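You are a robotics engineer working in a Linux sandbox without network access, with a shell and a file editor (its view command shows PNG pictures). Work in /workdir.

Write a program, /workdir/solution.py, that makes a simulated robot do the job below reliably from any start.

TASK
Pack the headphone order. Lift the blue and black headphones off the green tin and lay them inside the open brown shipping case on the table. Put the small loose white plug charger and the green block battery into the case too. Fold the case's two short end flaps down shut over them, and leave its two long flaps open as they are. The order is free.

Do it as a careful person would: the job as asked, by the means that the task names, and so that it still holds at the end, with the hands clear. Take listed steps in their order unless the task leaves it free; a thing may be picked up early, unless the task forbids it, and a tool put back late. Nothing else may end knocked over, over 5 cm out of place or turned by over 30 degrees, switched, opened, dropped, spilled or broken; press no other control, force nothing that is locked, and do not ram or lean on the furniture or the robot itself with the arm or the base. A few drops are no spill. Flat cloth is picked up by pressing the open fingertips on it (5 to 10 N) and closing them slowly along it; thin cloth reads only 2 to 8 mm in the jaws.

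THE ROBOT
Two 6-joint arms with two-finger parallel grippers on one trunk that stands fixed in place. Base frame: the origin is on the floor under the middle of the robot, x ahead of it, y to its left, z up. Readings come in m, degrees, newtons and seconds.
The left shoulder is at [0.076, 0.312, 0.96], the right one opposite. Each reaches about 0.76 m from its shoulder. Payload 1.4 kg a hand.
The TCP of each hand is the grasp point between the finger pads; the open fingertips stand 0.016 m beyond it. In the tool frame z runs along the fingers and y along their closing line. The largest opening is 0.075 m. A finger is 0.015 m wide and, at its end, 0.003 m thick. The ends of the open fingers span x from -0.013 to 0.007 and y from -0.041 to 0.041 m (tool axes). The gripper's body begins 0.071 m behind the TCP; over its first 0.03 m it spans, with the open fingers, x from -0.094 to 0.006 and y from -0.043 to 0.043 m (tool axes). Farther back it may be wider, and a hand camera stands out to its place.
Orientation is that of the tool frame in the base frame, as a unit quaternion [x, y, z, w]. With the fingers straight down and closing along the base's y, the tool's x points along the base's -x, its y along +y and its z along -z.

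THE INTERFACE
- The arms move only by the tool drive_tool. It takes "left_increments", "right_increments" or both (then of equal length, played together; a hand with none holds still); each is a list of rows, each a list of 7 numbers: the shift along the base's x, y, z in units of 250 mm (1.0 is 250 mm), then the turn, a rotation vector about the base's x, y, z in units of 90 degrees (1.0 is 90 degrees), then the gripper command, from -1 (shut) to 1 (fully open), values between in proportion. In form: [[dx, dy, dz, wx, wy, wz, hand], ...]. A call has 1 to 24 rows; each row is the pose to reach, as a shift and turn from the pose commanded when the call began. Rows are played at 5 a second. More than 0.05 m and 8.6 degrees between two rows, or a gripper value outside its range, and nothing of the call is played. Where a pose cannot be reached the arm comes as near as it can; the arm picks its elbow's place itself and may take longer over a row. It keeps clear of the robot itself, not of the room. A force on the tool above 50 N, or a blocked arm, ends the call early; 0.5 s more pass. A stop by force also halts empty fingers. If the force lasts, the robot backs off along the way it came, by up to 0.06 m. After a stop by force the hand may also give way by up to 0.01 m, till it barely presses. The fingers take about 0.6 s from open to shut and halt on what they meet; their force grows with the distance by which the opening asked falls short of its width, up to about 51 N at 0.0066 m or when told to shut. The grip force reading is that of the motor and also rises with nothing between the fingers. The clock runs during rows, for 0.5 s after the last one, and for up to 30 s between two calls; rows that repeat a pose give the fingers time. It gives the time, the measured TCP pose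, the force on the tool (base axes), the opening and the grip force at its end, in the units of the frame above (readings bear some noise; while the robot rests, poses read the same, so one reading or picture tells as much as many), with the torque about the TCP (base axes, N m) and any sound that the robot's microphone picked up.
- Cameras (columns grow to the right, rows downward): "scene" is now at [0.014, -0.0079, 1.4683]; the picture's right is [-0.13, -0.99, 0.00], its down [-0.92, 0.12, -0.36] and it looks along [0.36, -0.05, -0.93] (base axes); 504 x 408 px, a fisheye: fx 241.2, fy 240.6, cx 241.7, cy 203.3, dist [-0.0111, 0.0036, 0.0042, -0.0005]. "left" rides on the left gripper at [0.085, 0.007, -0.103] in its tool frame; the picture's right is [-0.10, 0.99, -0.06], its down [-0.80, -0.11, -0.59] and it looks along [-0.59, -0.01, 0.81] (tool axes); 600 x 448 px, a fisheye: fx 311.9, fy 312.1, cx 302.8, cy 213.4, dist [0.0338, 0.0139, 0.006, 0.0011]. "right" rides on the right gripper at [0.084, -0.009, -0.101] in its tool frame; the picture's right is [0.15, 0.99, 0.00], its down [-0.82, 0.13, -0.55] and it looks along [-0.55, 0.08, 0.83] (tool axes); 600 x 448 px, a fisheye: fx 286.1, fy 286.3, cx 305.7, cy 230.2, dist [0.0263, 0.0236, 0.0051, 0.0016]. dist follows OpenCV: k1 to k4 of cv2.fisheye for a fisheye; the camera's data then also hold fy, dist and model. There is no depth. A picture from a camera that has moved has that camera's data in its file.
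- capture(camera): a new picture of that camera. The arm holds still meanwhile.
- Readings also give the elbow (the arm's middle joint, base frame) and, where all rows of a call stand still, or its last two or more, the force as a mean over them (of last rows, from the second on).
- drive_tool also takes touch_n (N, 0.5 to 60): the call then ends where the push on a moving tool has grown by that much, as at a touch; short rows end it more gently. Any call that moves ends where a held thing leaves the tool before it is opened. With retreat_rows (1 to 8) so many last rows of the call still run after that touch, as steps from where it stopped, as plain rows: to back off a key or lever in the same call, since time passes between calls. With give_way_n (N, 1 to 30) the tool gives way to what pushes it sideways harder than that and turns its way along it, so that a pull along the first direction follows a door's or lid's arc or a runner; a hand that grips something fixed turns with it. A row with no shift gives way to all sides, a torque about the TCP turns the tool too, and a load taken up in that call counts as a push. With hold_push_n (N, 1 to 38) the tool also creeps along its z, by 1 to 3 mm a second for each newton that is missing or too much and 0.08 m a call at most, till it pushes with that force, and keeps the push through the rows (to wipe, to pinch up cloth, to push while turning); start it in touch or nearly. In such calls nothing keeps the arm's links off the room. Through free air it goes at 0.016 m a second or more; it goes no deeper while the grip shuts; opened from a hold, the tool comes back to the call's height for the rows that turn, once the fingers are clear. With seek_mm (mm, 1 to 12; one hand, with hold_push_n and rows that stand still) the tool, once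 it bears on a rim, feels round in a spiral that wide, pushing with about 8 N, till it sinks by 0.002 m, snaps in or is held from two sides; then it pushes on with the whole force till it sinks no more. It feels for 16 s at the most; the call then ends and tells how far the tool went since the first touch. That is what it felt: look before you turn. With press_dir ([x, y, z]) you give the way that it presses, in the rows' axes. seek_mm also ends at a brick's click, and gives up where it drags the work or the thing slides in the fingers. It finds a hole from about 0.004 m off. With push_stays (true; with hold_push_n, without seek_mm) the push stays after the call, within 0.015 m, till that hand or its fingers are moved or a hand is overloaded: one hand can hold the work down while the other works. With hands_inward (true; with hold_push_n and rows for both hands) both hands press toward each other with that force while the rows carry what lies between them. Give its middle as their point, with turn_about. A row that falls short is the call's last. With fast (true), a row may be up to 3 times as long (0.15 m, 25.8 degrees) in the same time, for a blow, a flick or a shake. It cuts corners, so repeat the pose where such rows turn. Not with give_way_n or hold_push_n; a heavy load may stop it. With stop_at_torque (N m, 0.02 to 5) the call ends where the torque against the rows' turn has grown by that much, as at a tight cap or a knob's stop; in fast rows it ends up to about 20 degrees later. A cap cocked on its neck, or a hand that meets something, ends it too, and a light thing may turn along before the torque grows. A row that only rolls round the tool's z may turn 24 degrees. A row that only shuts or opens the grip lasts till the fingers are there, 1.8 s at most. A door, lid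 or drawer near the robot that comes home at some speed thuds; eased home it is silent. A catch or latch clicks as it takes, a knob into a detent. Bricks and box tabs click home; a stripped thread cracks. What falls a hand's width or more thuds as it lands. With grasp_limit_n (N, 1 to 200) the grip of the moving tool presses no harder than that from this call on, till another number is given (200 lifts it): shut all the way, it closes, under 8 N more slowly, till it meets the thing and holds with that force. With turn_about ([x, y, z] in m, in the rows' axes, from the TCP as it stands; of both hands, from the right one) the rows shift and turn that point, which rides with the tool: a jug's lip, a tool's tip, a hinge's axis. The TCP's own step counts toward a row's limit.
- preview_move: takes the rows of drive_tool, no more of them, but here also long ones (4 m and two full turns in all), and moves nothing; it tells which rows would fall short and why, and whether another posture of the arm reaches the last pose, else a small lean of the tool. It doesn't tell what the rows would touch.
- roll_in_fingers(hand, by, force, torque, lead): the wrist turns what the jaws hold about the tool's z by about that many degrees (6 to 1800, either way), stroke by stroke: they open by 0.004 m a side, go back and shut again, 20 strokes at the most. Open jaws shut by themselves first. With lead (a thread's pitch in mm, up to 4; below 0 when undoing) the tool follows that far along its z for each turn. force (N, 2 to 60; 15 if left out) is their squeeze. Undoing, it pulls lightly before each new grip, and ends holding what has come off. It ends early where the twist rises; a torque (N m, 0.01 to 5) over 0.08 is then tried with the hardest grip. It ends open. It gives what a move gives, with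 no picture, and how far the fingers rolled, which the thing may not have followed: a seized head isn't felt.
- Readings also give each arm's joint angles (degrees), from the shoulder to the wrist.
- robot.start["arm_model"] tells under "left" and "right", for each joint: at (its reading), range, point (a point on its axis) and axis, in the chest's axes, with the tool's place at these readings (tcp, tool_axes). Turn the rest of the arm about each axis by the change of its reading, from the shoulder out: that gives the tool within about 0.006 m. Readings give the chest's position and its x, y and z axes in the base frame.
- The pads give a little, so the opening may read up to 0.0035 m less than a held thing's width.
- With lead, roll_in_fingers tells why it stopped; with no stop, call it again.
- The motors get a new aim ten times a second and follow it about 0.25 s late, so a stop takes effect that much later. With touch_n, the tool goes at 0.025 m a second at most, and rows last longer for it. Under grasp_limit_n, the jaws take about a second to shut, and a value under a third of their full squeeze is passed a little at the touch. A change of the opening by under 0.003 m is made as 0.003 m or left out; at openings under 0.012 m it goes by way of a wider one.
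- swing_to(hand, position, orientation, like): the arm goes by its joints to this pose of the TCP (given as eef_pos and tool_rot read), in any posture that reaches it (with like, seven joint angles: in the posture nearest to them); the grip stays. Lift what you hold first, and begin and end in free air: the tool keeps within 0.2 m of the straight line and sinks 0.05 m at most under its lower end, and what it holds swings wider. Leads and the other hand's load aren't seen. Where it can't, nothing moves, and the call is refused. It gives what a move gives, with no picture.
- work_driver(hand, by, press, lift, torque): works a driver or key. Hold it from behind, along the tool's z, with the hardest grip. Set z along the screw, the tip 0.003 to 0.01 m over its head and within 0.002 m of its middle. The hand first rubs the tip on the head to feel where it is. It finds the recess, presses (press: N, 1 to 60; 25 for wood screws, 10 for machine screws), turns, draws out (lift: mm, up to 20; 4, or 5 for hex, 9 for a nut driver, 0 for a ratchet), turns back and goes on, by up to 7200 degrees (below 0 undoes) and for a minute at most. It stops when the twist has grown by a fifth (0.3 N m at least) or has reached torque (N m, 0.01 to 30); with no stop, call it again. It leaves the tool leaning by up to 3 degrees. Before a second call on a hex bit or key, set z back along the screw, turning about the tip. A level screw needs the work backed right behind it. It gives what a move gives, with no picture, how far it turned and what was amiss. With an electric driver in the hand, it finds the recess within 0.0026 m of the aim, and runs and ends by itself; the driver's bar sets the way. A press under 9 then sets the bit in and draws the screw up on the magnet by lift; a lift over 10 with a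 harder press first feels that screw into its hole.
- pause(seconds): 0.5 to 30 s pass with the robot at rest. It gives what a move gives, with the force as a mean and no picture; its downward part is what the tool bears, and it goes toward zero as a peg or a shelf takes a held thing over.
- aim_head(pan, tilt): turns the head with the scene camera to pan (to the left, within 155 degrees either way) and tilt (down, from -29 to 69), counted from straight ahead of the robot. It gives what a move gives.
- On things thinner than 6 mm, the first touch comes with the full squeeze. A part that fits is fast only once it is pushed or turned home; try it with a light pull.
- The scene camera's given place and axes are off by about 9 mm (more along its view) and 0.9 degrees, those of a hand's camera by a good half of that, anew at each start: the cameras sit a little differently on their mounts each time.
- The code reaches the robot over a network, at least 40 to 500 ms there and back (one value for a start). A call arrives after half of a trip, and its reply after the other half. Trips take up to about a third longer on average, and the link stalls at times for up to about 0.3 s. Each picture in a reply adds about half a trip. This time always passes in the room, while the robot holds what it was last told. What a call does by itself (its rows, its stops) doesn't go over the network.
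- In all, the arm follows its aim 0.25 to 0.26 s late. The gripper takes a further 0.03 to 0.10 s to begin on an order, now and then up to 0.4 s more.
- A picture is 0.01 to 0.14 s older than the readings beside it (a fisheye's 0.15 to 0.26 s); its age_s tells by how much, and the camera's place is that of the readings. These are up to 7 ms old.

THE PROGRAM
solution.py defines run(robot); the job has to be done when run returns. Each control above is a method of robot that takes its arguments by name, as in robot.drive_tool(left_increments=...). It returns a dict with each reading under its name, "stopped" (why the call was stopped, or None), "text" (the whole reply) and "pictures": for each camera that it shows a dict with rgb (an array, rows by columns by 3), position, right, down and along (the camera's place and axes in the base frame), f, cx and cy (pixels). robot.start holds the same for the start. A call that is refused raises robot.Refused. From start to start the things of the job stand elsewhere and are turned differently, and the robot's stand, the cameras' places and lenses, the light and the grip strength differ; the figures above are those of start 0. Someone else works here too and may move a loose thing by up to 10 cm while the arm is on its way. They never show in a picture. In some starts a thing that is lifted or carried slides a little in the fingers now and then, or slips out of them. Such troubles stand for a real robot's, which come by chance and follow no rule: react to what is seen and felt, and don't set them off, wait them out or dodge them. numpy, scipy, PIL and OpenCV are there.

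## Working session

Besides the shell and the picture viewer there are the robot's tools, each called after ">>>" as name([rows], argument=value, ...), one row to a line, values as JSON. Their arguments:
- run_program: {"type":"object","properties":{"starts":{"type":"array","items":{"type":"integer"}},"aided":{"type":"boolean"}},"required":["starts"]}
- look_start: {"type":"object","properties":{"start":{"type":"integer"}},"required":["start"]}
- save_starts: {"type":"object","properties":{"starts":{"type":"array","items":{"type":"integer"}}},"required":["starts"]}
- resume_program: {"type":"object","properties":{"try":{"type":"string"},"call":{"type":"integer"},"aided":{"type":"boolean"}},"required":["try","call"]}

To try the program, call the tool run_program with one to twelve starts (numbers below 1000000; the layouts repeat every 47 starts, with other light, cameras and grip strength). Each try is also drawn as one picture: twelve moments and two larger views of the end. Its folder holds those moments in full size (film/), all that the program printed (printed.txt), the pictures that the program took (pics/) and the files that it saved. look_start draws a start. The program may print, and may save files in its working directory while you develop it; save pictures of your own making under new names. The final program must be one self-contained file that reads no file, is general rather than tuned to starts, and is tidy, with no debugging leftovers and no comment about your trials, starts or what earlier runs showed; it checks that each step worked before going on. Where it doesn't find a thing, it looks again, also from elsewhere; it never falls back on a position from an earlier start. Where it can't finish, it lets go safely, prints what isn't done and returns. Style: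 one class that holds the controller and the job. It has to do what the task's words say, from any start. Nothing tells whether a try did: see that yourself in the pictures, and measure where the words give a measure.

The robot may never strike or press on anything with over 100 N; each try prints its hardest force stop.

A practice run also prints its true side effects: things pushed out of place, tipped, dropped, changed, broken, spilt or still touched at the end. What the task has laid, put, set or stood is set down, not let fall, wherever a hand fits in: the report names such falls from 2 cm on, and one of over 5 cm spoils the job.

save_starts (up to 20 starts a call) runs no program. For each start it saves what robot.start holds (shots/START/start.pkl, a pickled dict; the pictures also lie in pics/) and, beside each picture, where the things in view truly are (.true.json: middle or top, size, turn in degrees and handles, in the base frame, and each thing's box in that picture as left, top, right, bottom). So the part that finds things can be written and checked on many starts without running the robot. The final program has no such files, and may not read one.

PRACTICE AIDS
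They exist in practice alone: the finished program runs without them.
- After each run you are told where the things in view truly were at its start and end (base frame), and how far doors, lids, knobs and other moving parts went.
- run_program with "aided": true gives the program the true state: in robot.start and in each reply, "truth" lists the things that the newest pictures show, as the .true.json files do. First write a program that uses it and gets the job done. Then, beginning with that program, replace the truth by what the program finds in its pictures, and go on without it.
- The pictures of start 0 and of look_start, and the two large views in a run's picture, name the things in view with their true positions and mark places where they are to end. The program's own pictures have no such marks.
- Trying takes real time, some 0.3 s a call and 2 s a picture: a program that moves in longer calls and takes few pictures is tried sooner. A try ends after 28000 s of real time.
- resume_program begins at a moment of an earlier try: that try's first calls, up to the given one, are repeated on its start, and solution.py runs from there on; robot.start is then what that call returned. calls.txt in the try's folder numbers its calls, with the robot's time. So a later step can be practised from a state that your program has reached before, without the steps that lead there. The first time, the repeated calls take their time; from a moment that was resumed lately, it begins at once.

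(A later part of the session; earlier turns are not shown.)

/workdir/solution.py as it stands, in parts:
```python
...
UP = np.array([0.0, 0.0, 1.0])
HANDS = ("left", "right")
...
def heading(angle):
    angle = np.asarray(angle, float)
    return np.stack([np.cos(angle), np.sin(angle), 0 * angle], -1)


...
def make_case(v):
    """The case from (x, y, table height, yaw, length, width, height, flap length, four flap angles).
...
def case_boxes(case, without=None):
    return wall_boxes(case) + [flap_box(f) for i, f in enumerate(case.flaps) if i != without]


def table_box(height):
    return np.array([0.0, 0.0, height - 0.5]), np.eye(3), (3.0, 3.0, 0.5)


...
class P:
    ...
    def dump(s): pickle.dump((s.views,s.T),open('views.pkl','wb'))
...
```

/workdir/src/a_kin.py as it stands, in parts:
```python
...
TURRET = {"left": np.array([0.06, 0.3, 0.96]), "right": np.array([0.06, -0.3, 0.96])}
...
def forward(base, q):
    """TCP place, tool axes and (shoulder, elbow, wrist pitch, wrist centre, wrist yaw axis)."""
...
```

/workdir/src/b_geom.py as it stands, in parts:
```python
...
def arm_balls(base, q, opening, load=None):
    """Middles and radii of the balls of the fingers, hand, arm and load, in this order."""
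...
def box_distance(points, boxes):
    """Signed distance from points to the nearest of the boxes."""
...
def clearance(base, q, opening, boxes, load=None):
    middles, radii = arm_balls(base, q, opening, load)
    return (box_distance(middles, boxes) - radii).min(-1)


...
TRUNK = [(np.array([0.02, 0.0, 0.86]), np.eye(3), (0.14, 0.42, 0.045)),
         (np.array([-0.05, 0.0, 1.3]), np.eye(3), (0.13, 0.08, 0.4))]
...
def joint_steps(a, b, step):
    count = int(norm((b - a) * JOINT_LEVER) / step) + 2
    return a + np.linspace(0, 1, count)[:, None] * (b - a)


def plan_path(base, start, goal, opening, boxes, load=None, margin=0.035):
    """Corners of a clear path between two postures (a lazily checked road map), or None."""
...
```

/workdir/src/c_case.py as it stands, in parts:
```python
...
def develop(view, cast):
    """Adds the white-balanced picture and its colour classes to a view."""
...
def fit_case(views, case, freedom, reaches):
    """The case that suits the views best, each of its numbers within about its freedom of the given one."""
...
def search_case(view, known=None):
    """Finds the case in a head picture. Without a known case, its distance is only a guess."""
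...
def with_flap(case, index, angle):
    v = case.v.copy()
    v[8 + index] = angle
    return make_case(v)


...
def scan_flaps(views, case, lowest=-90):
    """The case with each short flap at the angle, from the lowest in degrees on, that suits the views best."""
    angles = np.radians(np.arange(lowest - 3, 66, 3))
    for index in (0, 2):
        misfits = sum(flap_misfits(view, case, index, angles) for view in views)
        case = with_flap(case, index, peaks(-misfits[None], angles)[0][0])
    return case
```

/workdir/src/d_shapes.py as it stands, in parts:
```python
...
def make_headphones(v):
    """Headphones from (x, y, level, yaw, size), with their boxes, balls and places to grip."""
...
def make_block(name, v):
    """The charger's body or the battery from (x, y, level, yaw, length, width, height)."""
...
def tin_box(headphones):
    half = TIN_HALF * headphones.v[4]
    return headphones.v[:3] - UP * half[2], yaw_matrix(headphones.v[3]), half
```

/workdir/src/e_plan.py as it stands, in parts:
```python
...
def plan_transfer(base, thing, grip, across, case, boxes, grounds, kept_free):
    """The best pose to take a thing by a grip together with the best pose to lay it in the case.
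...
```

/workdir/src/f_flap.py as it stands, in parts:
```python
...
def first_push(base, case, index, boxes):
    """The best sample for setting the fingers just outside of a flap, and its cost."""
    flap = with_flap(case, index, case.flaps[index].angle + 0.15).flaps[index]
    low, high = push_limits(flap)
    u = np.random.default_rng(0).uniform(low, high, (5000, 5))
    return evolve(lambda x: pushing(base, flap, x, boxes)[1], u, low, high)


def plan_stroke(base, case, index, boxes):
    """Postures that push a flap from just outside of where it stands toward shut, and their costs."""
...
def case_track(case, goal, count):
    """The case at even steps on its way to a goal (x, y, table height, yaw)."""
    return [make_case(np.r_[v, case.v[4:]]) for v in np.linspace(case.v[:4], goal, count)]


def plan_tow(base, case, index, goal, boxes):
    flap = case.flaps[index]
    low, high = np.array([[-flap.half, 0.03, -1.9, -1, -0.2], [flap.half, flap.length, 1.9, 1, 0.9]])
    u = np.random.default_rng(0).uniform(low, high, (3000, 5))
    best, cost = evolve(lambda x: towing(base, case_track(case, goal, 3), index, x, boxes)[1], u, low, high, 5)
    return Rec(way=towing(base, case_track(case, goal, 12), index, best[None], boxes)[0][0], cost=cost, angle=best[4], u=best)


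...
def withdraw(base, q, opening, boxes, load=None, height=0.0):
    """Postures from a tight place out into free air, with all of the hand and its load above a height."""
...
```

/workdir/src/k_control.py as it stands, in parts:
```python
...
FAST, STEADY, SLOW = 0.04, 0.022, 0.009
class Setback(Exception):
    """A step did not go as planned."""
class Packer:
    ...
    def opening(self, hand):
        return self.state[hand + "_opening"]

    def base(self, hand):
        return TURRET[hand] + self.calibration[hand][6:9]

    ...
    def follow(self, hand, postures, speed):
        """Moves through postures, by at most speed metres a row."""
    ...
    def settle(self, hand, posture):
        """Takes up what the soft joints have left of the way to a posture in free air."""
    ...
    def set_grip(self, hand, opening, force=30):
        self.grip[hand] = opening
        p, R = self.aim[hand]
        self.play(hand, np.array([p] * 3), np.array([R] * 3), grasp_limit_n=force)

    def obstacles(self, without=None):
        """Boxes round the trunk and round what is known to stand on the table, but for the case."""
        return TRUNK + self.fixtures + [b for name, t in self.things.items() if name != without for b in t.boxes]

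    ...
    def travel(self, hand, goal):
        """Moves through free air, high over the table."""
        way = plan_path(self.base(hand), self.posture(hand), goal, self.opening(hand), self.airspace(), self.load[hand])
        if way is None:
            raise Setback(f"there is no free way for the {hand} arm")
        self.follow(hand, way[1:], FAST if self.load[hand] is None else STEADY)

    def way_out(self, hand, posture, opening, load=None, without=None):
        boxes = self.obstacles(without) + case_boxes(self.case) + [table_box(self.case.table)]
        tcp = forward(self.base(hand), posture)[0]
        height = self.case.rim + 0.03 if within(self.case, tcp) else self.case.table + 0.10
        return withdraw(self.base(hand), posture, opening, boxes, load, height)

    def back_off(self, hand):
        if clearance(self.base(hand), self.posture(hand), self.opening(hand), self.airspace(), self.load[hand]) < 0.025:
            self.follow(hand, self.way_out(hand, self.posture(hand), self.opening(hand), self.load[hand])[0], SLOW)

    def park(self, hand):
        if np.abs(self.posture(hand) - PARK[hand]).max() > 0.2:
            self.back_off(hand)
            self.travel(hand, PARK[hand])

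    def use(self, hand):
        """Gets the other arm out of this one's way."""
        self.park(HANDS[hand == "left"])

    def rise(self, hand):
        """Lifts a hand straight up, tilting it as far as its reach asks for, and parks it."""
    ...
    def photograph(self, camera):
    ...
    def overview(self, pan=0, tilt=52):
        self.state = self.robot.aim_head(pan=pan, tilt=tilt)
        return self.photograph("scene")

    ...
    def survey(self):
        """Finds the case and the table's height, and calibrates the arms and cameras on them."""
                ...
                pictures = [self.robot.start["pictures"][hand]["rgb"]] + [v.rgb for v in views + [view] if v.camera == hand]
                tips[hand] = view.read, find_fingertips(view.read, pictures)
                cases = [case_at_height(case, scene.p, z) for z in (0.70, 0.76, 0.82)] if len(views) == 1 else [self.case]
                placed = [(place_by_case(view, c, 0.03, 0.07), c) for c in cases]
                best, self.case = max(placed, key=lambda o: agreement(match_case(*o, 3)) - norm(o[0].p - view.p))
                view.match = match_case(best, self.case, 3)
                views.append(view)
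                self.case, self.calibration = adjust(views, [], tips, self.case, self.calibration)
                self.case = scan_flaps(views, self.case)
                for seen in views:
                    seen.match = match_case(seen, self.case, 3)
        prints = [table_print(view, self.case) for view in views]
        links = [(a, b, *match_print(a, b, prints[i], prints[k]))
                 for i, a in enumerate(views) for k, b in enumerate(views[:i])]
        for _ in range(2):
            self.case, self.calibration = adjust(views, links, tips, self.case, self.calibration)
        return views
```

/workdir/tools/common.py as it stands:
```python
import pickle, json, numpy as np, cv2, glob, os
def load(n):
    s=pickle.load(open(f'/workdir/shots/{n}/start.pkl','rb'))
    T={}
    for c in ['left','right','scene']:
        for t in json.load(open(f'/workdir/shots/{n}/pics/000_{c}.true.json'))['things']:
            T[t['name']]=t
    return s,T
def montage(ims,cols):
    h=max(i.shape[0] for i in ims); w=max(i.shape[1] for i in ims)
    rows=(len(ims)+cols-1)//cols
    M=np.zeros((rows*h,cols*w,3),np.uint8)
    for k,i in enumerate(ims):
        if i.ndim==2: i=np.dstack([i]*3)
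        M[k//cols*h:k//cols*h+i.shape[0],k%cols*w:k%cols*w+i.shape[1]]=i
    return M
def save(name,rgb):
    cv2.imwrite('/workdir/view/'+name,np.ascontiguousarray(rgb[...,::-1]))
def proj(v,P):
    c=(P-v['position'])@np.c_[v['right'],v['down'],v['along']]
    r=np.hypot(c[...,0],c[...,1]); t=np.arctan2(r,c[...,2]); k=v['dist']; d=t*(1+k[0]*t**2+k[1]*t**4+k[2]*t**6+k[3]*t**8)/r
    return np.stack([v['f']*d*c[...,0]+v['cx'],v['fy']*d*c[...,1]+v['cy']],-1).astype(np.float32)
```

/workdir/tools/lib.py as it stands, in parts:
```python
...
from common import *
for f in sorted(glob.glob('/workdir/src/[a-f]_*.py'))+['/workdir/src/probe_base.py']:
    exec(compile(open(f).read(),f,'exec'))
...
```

```bash
cd /workdir && sed -i 's/self.case = scan_flaps(views, self.case)/self.case = scan_flaps(views, self.case, -15)/' src/k_control.py && cat > src/l_job.py <<'E'

    def check_case(self):
        """Brings the case's place and its flaps' angles up to date, with both arms out of the picture."""
        for hand in HANDS:
            self.park(hand)
        scene = self.overview()
        case, quality = fit_case([scene], self.case, [0.05, 0.05, 0, 0.2, 0, 0, 0, 0, 0.2, 0, 0.2, 0], (14, 8, 8, 5, 3, 3))
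        if quality < 0.7:
            case, quality = max((case, quality), search_case(scene, self.case), key=lambda found: found[1])
        if quality < 0.5:
            raise Setback("the case is not to be seen")
        self.case = scan_flaps([scene], case)
        return scene

    # ------------------------------------------------------------ packing
    def best_transfer(self, name, case, kept_free=()):
        thing, plans = self.things[name], [Rec(cost=np.inf, taken=np.inf)]
        boxes = case_boxes(case) + [b for b in self.obstacles(name) if not any(b is f for f in self.fixtures)]
        for hand in HANDS:
            for grip in thing.grips:
                for across in (grip.across, grip.across + np.pi):
                    plans.append(plan_transfer(self.base(hand), thing, grip, across, case, boxes,
                                               self.fixtures + [table_box(case.table)], list(kept_free)))
                    plans[-1].hand = hand
        return min(plans, key=lambda plan: plan.cost)

    def enter(self, hand, way):
        """Goes in along a way out, from its end in free air."""
        self.follow(hand, way[:2:-1], SLOW)
        self.settle(hand, way[3])
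        self.follow(hand, way[2::-1], SLOW)

    def take(self, name, plan):
        hand = plan.hand
        self.use(hand)
        self.set_grip(hand, plan.wide)
        way, _ = self.way_out(hand, plan.take, plan.wide)
        self.travel(hand, way[-1])
        self.photograph(hand)
        self.enter(hand, way)
        self.settle(hand, plan.take)
        self.photograph(hand)
        self.set_grip(hand, 0.0, 45 if name == "headphones" else 25)
        if self.opening(hand) < 0.5 * plan.width:
            raise Setback(f"the fingers missed the {name}")
        self.load[hand] = plan.load
        del self.things[name]
        self.follow(hand, self.way_out(hand, plan.take, plan.width, plan.load)[0], SLOW)
        self.photograph(hand)

    def lay(self, name, plan):
        hand = plan.hand
        way, _ = self.way_out(hand, plan.lay, plan.width, plan.load)
        self.travel(hand, way[-1])
        self.photograph("scene")
        self.enter(hand, way)
        self.photograph(hand)
        self.set_grip(hand, plan.narrow)
        self.load[hand], self.things[name] = None, plan.laid
        self.back_off(hand)

    # ------------------------------------------------------------ the case and its flaps
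    def surroundings(self):
        return self.obstacles() + [table_box(self.case.table + 0.03)]

    def best_tow(self, goal):
        plans = [Rec(cost=np.inf)]
        for hand in HANDS:
            for index in (0, 2):
                if self.case.flaps[index].angle > -0.5:
                    plans.append(plan_tow(self.base(hand), self.case, index, goal, self.surroundings()))
                    plans[-1].hand, plans[-1].index = hand, index
        return min(plans, key=lambda plan: plan.cost)

    def tow(self, goal):
        """Takes the case by a short flap and slides it to a goal."""
        plan = self.best_tow(goal)
        if plan.cost > 3:
            raise Setback("no hand can slide the case")
        hand = plan.hand
        self.use(hand)
        self.set_grip(hand, TOW_OPENING)
        way, _ = self.way_out(hand, plan.way[0], TOW_OPENING)
        self.travel(hand, way[-1])
        self.enter(hand, way)
        self.set_grip(hand, 0.0, 25)
        self.follow(hand, plan.way, SLOW)
        self.case = with_flap(case_track(self.case, goal, 2)[1], plan.index, plan.angle)
        self.set_grip(hand, TOW_OPENING)
        self.check_case()

    def best_push(self, case, index):
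        boxes = self.surroundings() + case_boxes(case, index)
        return min((first_push(self.base(hand), case, index, boxes)[1], hand) for hand in HANDS)

    def fold(self, index):
        """One stroke of the shut fingers, which pushes a flap as far as they can follow it."""
        _, hand = self.best_push(self.case, index)
        stroke = plan_stroke(self.base(hand), self.case, index, self.surroundings() + case_boxes(self.case, index))
        count = np.argmax(np.r_[stroke.costs, np.inf] > 3)
        if count < 3:
            raise Setback("a flap is out of reach")
        self.use(hand)
        self.set_grip(hand, 0.0, 10)
        way, _ = self.way_out(hand, stroke.way[0], 0.0)
        self.travel(hand, way[-1])
        self.enter(hand, way)
        self.follow(hand, stroke.way[:count], SLOW)
        self.case = with_flap(self.case, index, stroke.angles[count - 1])
        self.check_case()
E
cat > src/dev.py <<'E'


import pickle, time, traceback
np.set_printoptions(precision=3,suppress=True,linewidth=200,legacy='1.25')
def true_case(T):
    c=T['empty shipping case']; L,W,H=c['size']; yaw=np.radians(c['yaw']); ang=np.radians([40,45,40,45.]); ys=[]
    for k,t in T.items():
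        if 'flap' in k:
            o=np.cross(t['axis'],UP); a=np.arctan2(o[1],o[0]); i=int(round((a-yaw)/(np.pi/2))); ang[i%4]=np.radians(t['now']); ys.append(a-i*np.pi/2)
    return make_case([*c['centre'][:2],c['foot_top_z'][0],np.mean(ys+[yaw]),L-0.004,W-0.004,H,0.49*W,*ang])
def true_things(T):
    o={}
    if 'headphones' in T:
        t=T['headphones']; s=t['size'][1]/0.168; o['headphones']=make_headphones([*t['centre'][:2],t['centre'][2]-0.0325*s,np.radians(t['yaw']+90),s])
    if 'plug charger' in T:
        t=T['plug charger']; L,W,H=t['size']; y=np.radians(t['yaw']); c=np.array(t['centre'])-heading(y)*0.15*L
        o['charger']=make_block('charger',[*c[:2],t['foot_top_z'][0],y,0.7*L,W,H])
    if 'block battery' in T:
        t=T['block battery']; o['battery']=make_block('battery',[*t['centre'][:2],t['foot_top_z'][0],np.radians(t['yaw']),*t['size']])
    return o
class Spy:
    """Wraps the robot: logs calls and keeps the truth."""
    def __init__(s,robot):
        s.r=robot; s.start=robot.start; s.Refused=robot.Refused; s.T={}; s.log=open('log.txt','w'); s.n=0; s.note(robot.start)
    def say(s,*a): print(*a,file=s.log,flush=True)
    def note(s,r):
        t=r.get('truth')
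        if t:
            for x in (t['things'] if isinstance(t,dict) else t): s.T[x['name']]=x
    def __getattr__(s,name):
        def call(**kw):
            r=getattr(s.r,name)(**kw); s.n+=1; s.note(r)
            if name=='drive_tool':
                h='left' if 'left_increments' in kw else 'right'
                extra=[l for l in r['text'].split('\n') if not l.startswith(('left_','right_','chest','head pan','t:')) and 'allow a turn' not in l]
                s.say('   #%d'%s.n,h,len(kw[h+'_increments']),'t',r['t'],r[h+'_eef_pos'],'F',r[h+'_contact_force'],'open',r[h+'_opening'],r[h+'_grasp_force'],r['stopped'] or '',extra or '')
            elif name=='capture': s.say('   #%d'%s.n,'capture',kw['camera'])
            return r
        return call
def brief(x):
    if isinstance(x,Rec): return '{'+' '.join(f'{k}={brief(getattr(x,k))}' for k in ('name','hand','index','cost','taken','u','v','quality','camera') if hasattr(x,k))+'}'
    if isinstance(x,np.ndarray): return str(x) if x.size<=40 and x.ndim==1 else f'<{x.shape}>'
    if isinstance(x,float): return '%.3f'%x
    if isinstance(x,(list,tuple)): return '('+', '.join(brief(y) for y in x)+')' if len(x)<5 else f'<{len(x)}>'
    return str(x)
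def traced(cls,skip=('read_pose','opening','base','posture','as_read','play','obstacles','airspace','mount_of','surroundings','viewpoints','follow','use','park')):
    def wrap(name,f):
        def g(self,*a,**k):
            say=self.robot.say; t0=time.process_time(); say('>',name,*map(brief,a))
            try: r=f(self,*a,**k)
            except Setback as e: say('!',name,e); raise
            if name=='photograph':
                self.robot.views.append({k:v for k,v in vars(r).items() if k in('lens','rgb','p','R','camera','read','q')}|{'free':r.free.astype(np.uint8),'cast':np.log((r.rgb[0,0]+4.0)/r.colour[0,0]),'case':self.case and self.case.v,'n':self.robot.n,'T':dict(self.robot.T),'cal':dict(self.calibration)})
            elif r is not None: say('<',name,brief(r),'%.1fs'%(time.process_time()-t0))
            return r
        return g
    for name,f in list(vars(cls).items()):
        if callable(f) and not name.startswith('_') and name not in skip: setattr(cls,name,wrap(name,f))
def case_error(case,tc):
    d=case.v-tc.v; fl=round(d[3]/np.pi)%2; d[3]=(d[3]+np.pi/2)%np.pi-np.pi/2; d[8:]=np.roll(case.v[8:],2*fl)-tc.v[8:]
    return (d[:3]*1000).round(),np.degrees(d[3]).round(1),(d[4:8]*1000).round(),np.degrees(d[8:]).round()
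E
cat > src/probe3.py <<'E'
def run(robot):
    r=Spy(robot); r.views=[]; traced(Packer); s=Packer(r)
    try:
        for h in HANDS: s.rise(h)
        s.survey(); print('case',*case_error(s.case,true_case(r.T)))
        s.things=true_things(r.T); s.fixtures=[tin_box(s.things['headphones'])]
        ph=s.best_transfer('headphones',s.case)
        for k in list(s.things)[::-1]:
            p=s.best_transfer(k,s.case,ph.laid.boxes if k!='headphones' else [])
            if p.cost>6: print('skip',k); continue
            s.take(k,p); r.say(r.T['headphones']); s.lay(k,p); s.check_case(); print(k,p.laid.v,true_things(r.T)[k].v)
        far=max((0,2),key=lambda i:s.case.flaps[i].hinge[0]); home=s.case.v[:4]
        goal=np.r_[s.case.foot-0.07*s.case.flaps[far].out,s.case.yaw-0.38]
        s.tow(goal); print('tow',s.case.v[:4]-goal,*case_error(s.case,true_case(r.T)))
        for i in (far,2-far):
            for _ in range(3):
                s.fold(i); print('fold',np.degrees(s.case.v[8:]),*case_error(s.case,true_case(r.T)))
                if s.case.flaps[i].angle<-1.45: break
    except Exception: print(traceback.format_exc())
    pickle.dump(r.views,open('views.pkl','wb'))
E
cat src/[a-l]_*.py src/dev.py src/probe3.py > solution.py && python -c "import solution"
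```

```text
(no output)
```

>>> run_program(starts=[0,33], aided=true)

```text
start 0: the program ran to its end; ended at 374 s after 155 calls; force stops 0; side effects: case was pushed out of place; picture: runs/007_start0/film.png
truly, at the start (base frame, m): headphones middle [0.554, 0.327, 0.797], turned -75.0 degrees; case top [0.593, 0.051, 0.719], turned -8.0 degrees; plug charger middle [0.513, -0.238, 0.725], turned 0.0 degrees; empty shipping case middle [0.593, 0.051, 0.765], turned -8.0 degrees; block battery middle [0.507, -0.188, 0.736], turned 132.0 degrees; empty shipping case right flap middle [0.778, 0.025, 0.847], turned to 57.2 degrees (shut -90.0, open 60.0); empty shipping case left flap middle [0.438, 0.073, 0.87], turned to 18.1 degrees (shut -90.0, open 60.0); empty shipping case front flap middle [0.572, -0.099, 0.86], turned to 45.1 degrees (shut -90.0, open 60.0); biscuit tin lid middle [0.554, 0.327, 0.758], turned -75.0 degrees
truly, at the end (base frame, m): headphones middle [0.556, 0.053, 0.753], turned -154.0 degrees; case top [0.537, 0.063, 0.719], turned -28.0 degrees; plug charger middle [0.54, 0.144, 0.731], turned 97.0 degrees; empty shipping case middle [0.537, 0.063, 0.765], turned -28.0 degrees; block battery middle [0.565, 0.08, 0.742], turned 85.0 degrees; empty shipping case right flap middle [0.614, 0.022, 0.836], turned to -70.1 degrees (shut -90.0, open 60.0); empty shipping case left flap middle [0.395, 0.138, 0.869], turned to 22.2 degrees (shut -90.0, open 60.0); empty shipping case front flap middle [0.466, -0.072, 0.86], turned to 46.2 degrees (shut -90.0, open 60.0); empty shipping case back flap middle [0.608, 0.197, 0.86], turned to 45.3 degrees (shut -90.0, open 60.0); granite tile middle [0.904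, 0.012, 0.721], turned -43.0 degrees; biscuit tin lid middle [0.554, 0.327, 0.758], turned -75.0 degrees; biscuit tin middle [0.554, 0.327, 0.738], turned -75.0 degrees; sponge middle [0.95, -0.153, 0.729]
truly, parts that move: empty shipping case right flap turns from -90 (shut) to 60 (open) degrees: 57.2 at the start, -70.1 to 57.4 on the way, -70.1 at the end; empty shipping case left flap turns from -90 (shut) to 60 (open) degrees: 18.1 at the start, 18.1 to 22.2 on the way, 22.2 at the end; empty shipping case front flap turns from -90 (shut) to 60 (open) degrees: 45.1 at the start, 45.1 to 46.2 on the way, 46.2 at the end; empty shipping case back flap turns from -90 (shut) to 60 (open) degrees: 45.1 at the start, 45.1 to 45.3 on the way, 45.3 at the end; spray bottle trigger turns from 0 (shut) to 20 (open) degrees: -0 at the start, -0 to -0 on the way, -0 at the end; sound meter hold button slides from 0 (shut) to 1 (open) mm: -0 at the start, -0 to -0 on the way, -0 at the end; sound meter power button slides from 0 (shut) to 1 (open) mm: -0 at the start, -0 to -0 on the way, -0 at the end; music player minus button slides from 0 (shut) to 1 (open) mm: -0 at the start, -0 to -0 on the way, -0 at the end
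case [ 4. -3.  2.] -0.3 [-0. -1. -1. -0.] [-0. -1.  0. -1.]
battery [0.626 0.061 0.721 2.008 0.025 0.016 0.045] [0.614 0.077 0.719 1.815 0.025 0.016 0.045]
charger [0.577 0.117 0.721 2.062 0.041 0.034 0.023] [0.573 0.12  0.719 2.042 0.041 0.034 0.023]
headphones [ 0.607  0.041  0.721 -0.725  1.   ] [ 0.615  0.048  0.721 -0.768  1.   ]
tow [ 0.013  0.003 -0.     0.026] [ 3. -2.  2.] -0.1 [-0. -1. -1. -0.] [-2. -1.  0. -1.]
fold [ 22.876  44.309 -69.18   44.479] [ 3. -2.  2.] -0.0 [-0. -1. -1. -0.] [ 1. -1.  1. -2.]
Traceback (most recent call last):
  File "solution.py", line 1355, in run
    s.fold(i); print('fold',np.degrees(s.case.v[8:]),*case_error(s.case,true_case(r.T)))
    ~~~~~~^^^
  File "solution.py", line 1327, in g
    try: r=f(self,*a,**k)
           ~^^^^^^^^^^^^^
  File "solution.py", line 1274, in fold
    self.enter(hand, way)
    ~~~~~~~~~~^^^^^^^^^^^
  File "solution.py", line 1327, in g
    try: r=f(self,*a,**k)
           ~^^^^^^^^^^^^^
  File "solution.py", line 1196, in enter
    self.follow(hand, way[:2:-1], SLOW)
    ~~~~~~~~~~~^^^^^^^^^^^^^^^^^^^^^^^^
  File "solution.py", line 1020, in follow
    path = np.vstack([joint_steps(a, b, 0.002) for a, b in zip(corners, corners[1:])])
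ValueError: need at least one array to concatenate

start 33: the program ran to its end; ended at 205 s after 92 calls; force stops 0; side effects: none; picture: runs/007_start33/film.png
truly, at the start (base frame, m): headphones middle [0.605, 0.332, 0.803], turned -96.0 degrees; case top [0.546, 0.053, 0.724], turned -7.0 degrees; plug charger middle [0.495, -0.225, 0.73], turned -4.0 degrees; empty shipping case middle [0.546, 0.053, 0.771], turned -7.0 degrees; block battery middle [0.402, -0.285, 0.741], turned 99.0 degrees; empty shipping case right flap middle [0.727, 0.032, 0.864], turned to 44.6 degrees (shut -90.0, open 60.0); empty shipping case left flap middle [0.377, 0.073, 0.874], turned to 28.2 degrees (shut -90.0, open 60.0); empty shipping case front flap middle [0.528, -0.1, 0.868], turned to 45.1 degrees (shut -90.0, open 60.0); empty shipping case back flap middle [0.564, 0.206, 0.868], turned to 45.1 degrees (shut -90.0, open 60.0); biscuit tin lid middle [0.605, 0.332, 0.763], turned -96.0 degrees; biscuit tin middle [0.605, 0.332, 0.742], turned -96.0 degrees
truly, at the end (base frame, m): headphones middle [0.605, 0.332, 0.803], turned -96.0 degrees; case top [0.546, 0.053, 0.724], turned -7.0 degrees; plug charger middle [0.574, 0.072, 0.735], turned 35.0 degrees; empty shipping case middle [0.546, 0.053, 0.771], turned -7.0 degrees; block battery middle [0.546, 0.003, 0.747], turned -132.0 degrees; empty shipping case right flap middle [0.727, 0.032, 0.864], turned to 44.6 degrees (shut -90.0, open 60.0); empty shipping case left flap middle [0.377, 0.073, 0.874], turned to 28.2 degrees (shut -90.0, open 60.0); empty shipping case back flap middle [0.563, 0.206, 0.868], turned to 45.2 degrees (shut -90.0, open 60.0); empty shipping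 case front flap middle [0.528, -0.1, 0.868], turned to 45.2 degrees (shut -90.0, open 60.0); biscuit tin lid middle [0.605, 0.332, 0.763], turned -96.0 degrees; biscuit tin middle [0.605, 0.332, 0.742], turned -96.0 degrees
truly, parts that move: empty shipping case right flap turns from -90 (shut) to 60 (open) degrees: 44.6 at the start, 44.6 to 44.6 on the way, 44.6 at the end; empty shipping case left flap turns from -90 (shut) to 60 (open) degrees: 28.2 at the start, 28.2 to 28.2 on the way, 28.2 at the end; empty shipping case front flap turns from -90 (shut) to 60 (open) degrees: 45.1 at the start, 45.1 to 45.2 on the way, 45.2 at the end; empty shipping case back flap turns from -90 (shut) to 60 (open) degrees: 45.1 at the start, 45.1 to 45.2 on the way, 45.2 at the end
case [-2.  1.  3.] 0.2 [ 1. -0. -1.  0.] [ 0.  0.  0. -0.]
battery [ 0.538  0.007  0.726 -2.272  0.025  0.017  0.046] [ 0.546  0.003  0.724 -2.304  0.025  0.017  0.046]
Traceback (most recent call last):
  File "solution.py", line 1349, in run
    s.take(k,p); r.say(r.T['headphones']); s.lay(k,p); s.check_case(); print(k,p.laid.v,true_things(r.T)[k].v)
                                                       ~~~~~~~~~~~~^^
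  File "solution.py", line 1327, in g
    try: r=f(self,*a,**k)
           ~^^^^^^^^^^^^^
  File "solution.py", line 1172, in check_case
    self.park(hand)
    ~~~~~~~~~^^^^^^
  File "solution.py", line 1070, in park
    self.travel(hand, PARK[hand])
    ~~~~~~~~~~~^^^^^^^^^^^^^^^^^^
  File "solution.py", line 1327, in g
    try: r=f(self,*a,**k)
           ~^^^^^^^^^^^^^
  File "solution.py", line 1054, in travel
    raise Setback(f"there is no free way for the {hand} arm")
<run_path>.Setback: there is no free way for the right arm
```

View /workdir/runs/007_start0/film.png

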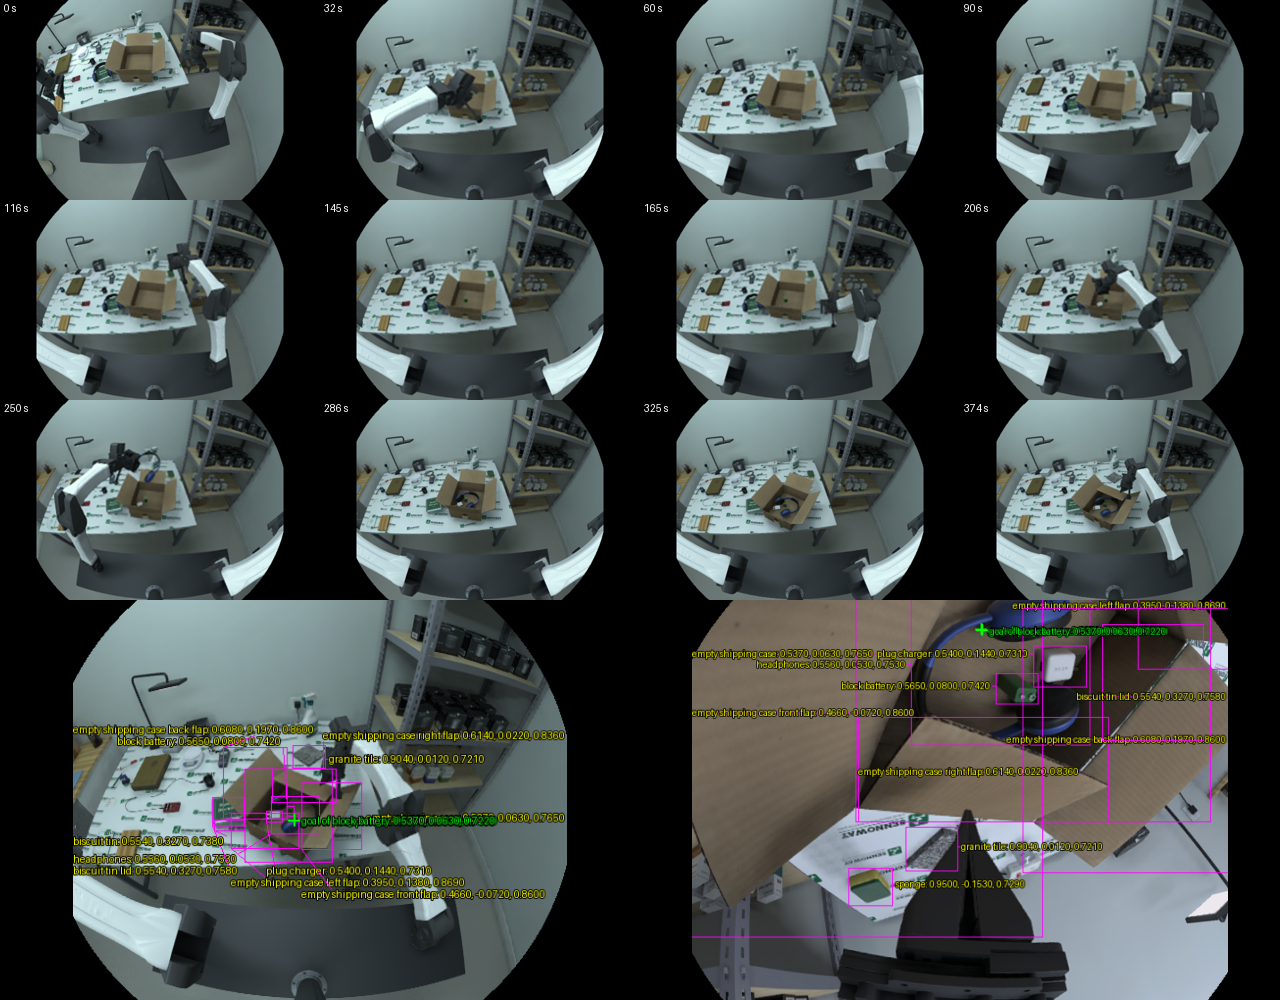

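```bash
cd /workdir && sed -n '/> take headphones/,$p' runs/007_start0/log.txt | cut -c1-200 | grep -v '^> \(photograph\|settle\|overview\)' | grep -v '^< \(overview\|check\)' | head -130; tail -22 runs/007_start33/log.txt | cut -c1-330
```

```text
> take headphones {hand=left cost=4.021 taken=0.486 u=[-0.32  -0.042  0.036 -0.001  0.01  -0.011  0.006 -0.987  0.241 -0.208]}
> set_grip left 0.075
   #96 left 3 t 223.1 [0.1085, 0.456, 1.1829] F [1.4, -0.9, 2.2] open 0.0749 0.0  
> way_out left [ 0.154  0.707  1.544  0.583  0.1   -0.171] 0.075
< way_out (<(11, 6)>, [0.015 0.015 0.016 0.019 0.023 0.032 0.033 0.035 0.037 0.039 0.041]) 0.1s
> travel left [ 0.167  0.404  1.567  0.666  0.066 -0.172]
   #97 left 15 t 226.9 [0.5017, 0.3709, 0.9322] F [-6.2, -2.0, -0.4] open 0.0749 0.1  
   #99 capture left
> enter left <(11, 6)>
   #100 left 11 t 231.6 [0.5023, 0.3734, 0.8518] F [3.9, -0.1, 1.1] open 0.0749 0.0  
   #101 left 1 t 232.6 [0.501, 0.3731, 0.8463] F [-0.2, 0.8, 1.0] open 0.0749 0.0  
   #102 left 6 t 234.6 [0.5, 0.3729, 0.8101] F [-0.3, 0.8, 1.7] open 0.0749 0.1  
   #104 capture left
> set_grip left 0.000 45
   #105 left 3 t 238.9 [0.4977, 0.3723, 0.8068] F [1.1, 0.1, 1.3] open 0.032 45.3  
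> way_out left [ 0.154  0.707  1.544  0.583  0.1   -0.171] 0.031 <(27, 4)>
< way_out (<(8, 6)>, [-0.004  0.012  0.024  0.033  0.036  0.036  0.038  0.04 ]) 0.0s
   #106 left 14 t 242.5 [0.4951, 0.4224, 0.8746] F [4.3, 0.8, -2.1] open 0.032 45.0  
   #108 capture left
{'name': 'headphones', 'centre': [0.552, 0.376, 0.869], 'size': [0.151, 0.168, 0.067], 'yaw': -75.0, 'tilt': 15, 'foot_top_z': [0.808, 0.931], 'handles': [[0.63, 0.397, 0.87]]}
> lay headphones {hand=left cost=4.021 taken=0.486 u=[-0.32  -0.042  0.036 -0.001  0.01  -0.011  0.006 -0.987  0.241 -0.208]}
> way_out left [-0.411  1.336  0.428  0.967  0.202  0.358] 0.031 <(27, 4)>
< way_out (<(26, 6)>, [0.005 0.018 0.018 0.02  0.02  0.022 0.027 0.025 0.028 0.027 0.026 0.026 0.026 0.027 0.028 0.027 0.028 0.029 0.031 0.033 0.035 0.037 0.038 0.04  0.039 0.041]) 0.1s
> travel left [-0.27   0.405  1.284  0.275 -0.169  0.302]
   #109 left 23 t 249.9 [0.6047, 0.1283, 1.0794] F [-2.3, -0.2, -2.4] open 0.032 44.6  
   #111 capture scene
> enter left <(26, 6)>
   #112 left 24 t 257.2 [0.6043, 0.1187, 0.9142] F [-6.2, 2.4, -1.6] open 0.032 44.7  
   #113 left 11 t 260.2 [0.6012, 0.1083, 0.8279] F [2.9, -2.0, 0.3] open 0.032 45.1  
   #114 left 1 t 261.1 [0.6039, 0.1079, 0.8316] F [-7.5, 3.6, -0.7] open 0.032 44.2  
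   #115 left 1 t 262.2 [0.6061, 0.1085, 0.8337] F [-0.9, -0.2, -1.7] open 0.032 44.3  
   #116 left 6 t 264.4 [0.6112, 0.1104, 0.7984] F [-5.6, 3.5, 1.6] open 0.032 44.8  
   #118 capture left
> set_grip left 0.047
   #119 left 3 t 267.8 [0.6118, 0.11, 0.798] F [1.1, -0.4, -0.7] open 0.0468 0.1  
> back_off left
> way_out left [-0.407  1.385  0.327  1.018  0.201  0.359] 0.047 None
< way_out (<(31, 6)>, [0.006 0.02  0.03  0.032 0.031 0.03  0.03  0.029 0.028 0.028 0.028 0.028 0.028 0.028 0.029 0.029 0.03  0.03  0.029 0.029 0.029 0.03  0.03  0.03  0.03  0.031 0.032 0.033 0.034 0.0
   #120 left 24 t 273.4 [0.6045, 0.0899, 0.9868] F [5.5, -1.5, 0.7] open 0.0468 0.1  
   #121 left 20 t 278.2 [0.6101, 0.0942, 1.1544] F [7.6, -1.6, 2.3] open 0.0468 0.0  
> check_case
> back_off left
> travel left [ 1.309 -0.611  1.484  1.431  0.     0.   ]
   #122 left 22 t 283.5 [0.1108, 0.4581, 1.1856] F [-3.2, 0.4, 3.6] open 0.0468 0.0  
   #125 capture scene
> tow [0.528 0.058 0.716 2.623]
> best_tow [0.528 0.058 0.716 2.623]
< best_tow {hand=left index=0 cost=0.002 u=[ 0.     0.07   0.057 -0.205  0.364]} 0.3s
> set_grip left 0.045
   #126 left 3 t 288.5 [0.1103, 0.4581, 1.1854] F [2.0, -0.1, 2.2] open 0.0439 0.1  
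> way_out left [-0.667  0.48   1.661  0.668  0.124  1.073] 0.045
< way_out (<(9, 6)>, [0.013 0.013 0.013 0.012 0.014 0.017 0.025 0.035 0.044]) 0.0s
> travel left [-0.712  0.336  1.477  1.001  0.138  1.029]
   #127 left 24 t 294.1 [0.4439, 0.2218, 1.0358] F [-4.8, 2.7, -3.1] open 0.0439 0.0  
   #128 left 7 t 296.3 [0.4071, 0.078, 0.9821] F [0.2, -0.8, 2.1] open 0.0439 0.1  
> enter left <(9, 6)>
   #129 left 9 t 298.9 [0.4241, 0.0755, 0.9217] F [-0.7, -0.2, 2.1] open 0.0439 0.0  
   #130 left 1 t 300.0 [0.4215, 0.0758, 0.9149] F [3.7, -2.3, 1.0] open 0.0439 0.0  
   #131 left 6 t 302.0 [0.4335, 0.0757, 0.8805] F [-1.6, -0.2, 2.2] open 0.0439 0.0  
> set_grip left 0.000 25
   #132 left 3 t 305.6 [0.432, 0.0767, 0.8775] F [-2.3, 1.4, 1.3] open 0.0023 26.8  
   #133 left 11 t 308.5 [0.3894, 0.1421, 0.8762] F [5.2, -3.3, 1.0] open 0.0023 26.7  
> set_grip left 0.045
   #134 left 3 t 310.1 [0.3844, 0.1433, 0.8737] F [2.4, -2.7, -0.7] open 0.045 0.0  
> check_case
> back_off left
> way_out left [-0.539  0.133  2.16   0.477 -0.048  1.543] 0.045 None
< way_out (<(9, 6)>, [0.013 0.012 0.013 0.012 0.013 0.017 0.023 0.033 0.042]) 0.0s
   #135 left 13 t 313.6 [0.3555, 0.1631, 0.96] F [0.0, -1.0, -2.9] open 0.045 0.1  
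> travel left [ 1.309 -0.611  1.484  1.431  0.     0.   ]
   #136 left 24 t 319.3 [0.2324, 0.5132, 1.0605] F [-1.4, -2.6, -5.1] open 0.045 0.1  
   #137 left 10 t 322.1 [0.1075, 0.4597, 1.1777] F [3.4, -0.2, -3.1] open 0.045 0.0  
   #140 capture scene
> fold 2
> best_push {v=[0.54  0.061 0.716 2.65  0.279 0.223 0.102 0.112 0.39  0.773 0.971 0.776]} 2
< best_push (0.064, right) 0.1s
> set_grip right 0.000 10
   #141 right 3 t 329.6 [0.1109, -0.4658, 1.1886] F [-1.7, -1.3, -0.2] open 0.0 6.9  
> way_out right [ 0.008  1.622  0.685 -0.845  1.113  1.64 ] 0.000
< way_out (<(7, 6)>, [0.01  0.018 0.021 0.028 0.03  0.035 0.043]) 0.0s
> travel right [-0.1    1.545  0.53  -0.431  1.073  1.422]
   #142 right 24 t 335.2 [0.7125, -0.2643, 1.1209] F [-1.7, 0.8, 2.3] open 0.0 7.5  
   #143 right 6 t 337.3 [0.7096, -0.1984, 0.893] F [4.9, 0.1, -1.5] open 0.0 6.5  
> enter right <(7, 6)>
   #144 right 8 t 339.7 [0.6922, -0.1605, 0.8543] F [1.6, -0.4, -1.0] open 0.0 7.0  
   #145 right 7 t 341.9 [0.6579, -0.1239, 0.8266] F [9.8, -0.4, -6.1] open 0.0 6.7  
   #146 right 24 t 347.7 [0.6119, -0.0865, 0.8804] F [9.7, 0.6, -2.4] open 0.0 6.8  
   #147 right 15 t 351.5 [0.5951, -0.0396, 0.8562] F [5.3, -0.2, -1.0] open 0.0 6.5  
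> check_case
> back_off right
> way_out right [0.169 1.44  0.587 0.198 1.421 0.201] 0.000 None
< way_out (<(10, 6)>, [0.    0.017 0.027 0.029 0.028 0.032 0.036 0.035 0.037 0.045]) 0.0s
   #148 right 19 t 356.3 [0.6386, -0.1359, 0.9421] F [-6.4, 1.0, -0.1] open 0.0 7.1  
> travel right [-1.309 -0.611  1.484  1.431  0.     0.   ]
   #149 right 24 t 361.9 [0.2227, -0.5077, 1.2539] F [0.9, -0.4, 4.4] open 0.0 7.1  
   #150 right 4 t 363.5 [0.1145, -0.4674, 1.194] F [3.7, -0.1, 1.7] open 0.0 6.7  
   #153 capture scene
> fold 2
> best_push {v=[ 0.54   0.061  0.716  2.651  0.279  0.223  0.102  0.112  0.399  0.773 -1.207  0.776]} 2
< best_push (0.008, right) 0.1s
> set_grip right 0.000 10
   #154 right 3 t 368.2 [0.1127, -0.4672, 1.1935] F [-1.2, -2.0, 2.2] open 0.0 7.2  
> way_out right [0.356 0.959 0.905 0.844 0.25  0.567] 0.000
< way_out (<(3, 6)>, [0.012 0.028 0.043]) 0.0s
> travel right [0.333 1.21  0.324 1.18  0.26  0.546]
   #155 right 24 t 373.9 [0.5844, -0.0415, 0.9044] F [-4.3, -1.5, 0.3] open 0.0 6.7  
> enter right <(3, 6)>
> photograph scene
   #83 capture scene
> enter right <(31, 6)>
   #84 right 24 t 185.1 [0.5878, 0.0731, 0.9364] F [-7.9, -6.1, -0.3] open 0.035 22.6  
   #85 right 19 t 189.4 [0.5703, 0.0826, 0.7867] F [-8.8, -7.6, 1.1] open 0.035 23.0  
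> settle right [ 0.649  1.411  0.372  0.752 -0.072  0.05 ]
   #86 right 1 t 190.2 [0.5754, 0.0817, 0.7928] F [-5.3, -4.4, 1.9] open 0.035 22.4  
   #87 right 6 t 191.9 [0.5738, 0.0743, 0.7549] F [11.1, 9.8, -0.6] open 0.035 22.8  
> photograph right
   #89 capture right
> set_grip right 0.051
   #90 right 3 t 194.4 [0.5737, 0.0741, 0.7546] F [3.1, 3.5, -0.8] open 0.0511 0.2  
> back_off right
> way_out right [ 0.64   1.391  0.555  0.597 -0.065  0.042] 0.051 None
< way_out (<(31, 6)>, [0.002 0.006 0.016 0.027 0.029 0.033 0.034 0.034 0.033 0.032 0.032 0.031 0.031 0.03  0.03  0.029 0.028 0.028 0.027 0.027 0.026 0.026 0.028 0.03  0.032 0.034 0.035 0.035 0.037 0.037 0.037]) 0.1s
   #91 right 24 t 199.8 [0.5777, 0.0724, 0.938] F [0.3, -0.5, -0.7] open 0.0511 0.0  
   #92 right 21 t 204.6 [0.5838, 0.0835, 1.1115] F [-6.0, -3.2, -6.1] open 0.0511 0.1  
> check_case
> back_off right
> travel right [-1.309 -0.611  1.484  1.431  0.     0.   ]
! travel there is no free way for the right arm
! check_case there is no free way for the right arm
```

```bash
cd /workdir/tools && python - <<'E'
s=open('lib.py').read()
s=s.replace("[a-f]_*.py","[a-j]_*.py")
s+='''
def runviews(run):
    out=[]
    for d in pickle.load(open(f'/workdir/runs/{run}/views.pkl','rb')):
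        v=Rec(**d); v.free=v.free.astype(np.float32); develop(v,v.cast); v.slack=np.zeros(6); out.append(v)
        if v.case is not None: v.case=make_case(v.case)
    return out
'''
open('lib.py','w').write(s)
E
cat > t.py <<'E'
from lib import *
V=runviews('007_start33'); v=V[-1]; case=v.case; base=TURRET['right']+v.cal['right'][6:9]
boxes=TRUNK+case_boxes(case)
w,g=withdraw(base,np.array([ 0.64,1.391,0.555,0.597,-0.065,0.042]),0.051,boxes+[table_box(case.table)],None,case.rim+0.03)
print(w[-1],g[-1]); park=np.radians([-75,-35,85,82,0,0]); air=boxes+[table_box(case.table+0.06)]
print(clearance(base,joint_steps(w[-1],park,0.04),0.051,air)); print(plan_path(base,w[-1],park,0.051,air))
m,r=arm_balls(base,park,0.05); print(box_distance(m,air)-r)
V=runviews('007_start0')
for v in V:
    if v.camera=='left' and v.n>98:
        p,R,_=forward(TURRET['left']+v.cal['left'][6:9],v.q+v.cal['left'][:6]); t=v.T['headphones']
        print(v.n,(t['centre']-p)@R,(t['handles'][0]-p)@R,t['tilt'])
save('a.png',montage([v.rgb for v in V if v.camera!='scene' and v.n>40],3))
import collections
c=collections.Counter(k for n in range(47) for k in load(n)[1]); print(c)
E
python t.py
```

```text
[ 0.64   0.551  1.152  0.117 -0.05   0.064] 0.0365363872051239
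[0.037 0.039 0.041 0.043 0.045 0.046 0.048 0.05  0.051 0.052 0.053 0.054 0.054 0.055 0.055 0.055 0.054 0.054 0.053 0.052 0.051 0.05  0.049 0.047 0.045 0.043 0.041 0.039 0.036 0.034 0.031]
[[ 0.64   0.551  1.152  0.117 -0.05   0.064]
 [-1.309 -0.611  1.484  1.431  0.     0.   ]]
[0.209 0.21  0.211 0.228 0.217 0.234 0.253 0.227 0.246 0.272 0.297 0.216 0.216 0.218 0.234 0.223 0.24  0.258 0.232 0.253 0.278 0.302 0.305 0.3   0.283 0.279 0.261 0.258 0.24  0.237 0.263 0.277 0.252
 0.258 0.242 0.227 0.213 0.173 0.29  0.224 0.191 0.162 0.134 0.105 0.076 0.047 0.086 0.031]
99 [ 0.037 -0.056  0.138] [-0.02  -0.061  0.193] 1
104 [-0.03  -0.063  0.024] [-0.097 -0.07   0.067] 1
108 [-0.033 -0.065  0.021] [-0.101 -0.073  0.064] 15
118 [-0.034 -0.062  0.022] [-0.101 -0.069  0.065] 16
Counter({'headphones': 47, 'empty shipping case': 47, 'empty shipping case right flap': 47, 'empty shipping case left flap': 47, 'case': 46, 'block battery': 45, 'plug charger': 42, 'biscuit tin lid': 42, 'empty shipping case front flap': 40, 'biscuit tin': 37, 'empty shipping case back flap': 37, 'black speaker': 16, 'music player': 16, 'pine board': 9, 'music player minus button': 7, 'music player play button': 7, 'audio lead speaker plug': 6, 'audio lead': 6, 'music player plus button': 4, 'audio lead jack plug': 4, 'granite tile': 2})
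```

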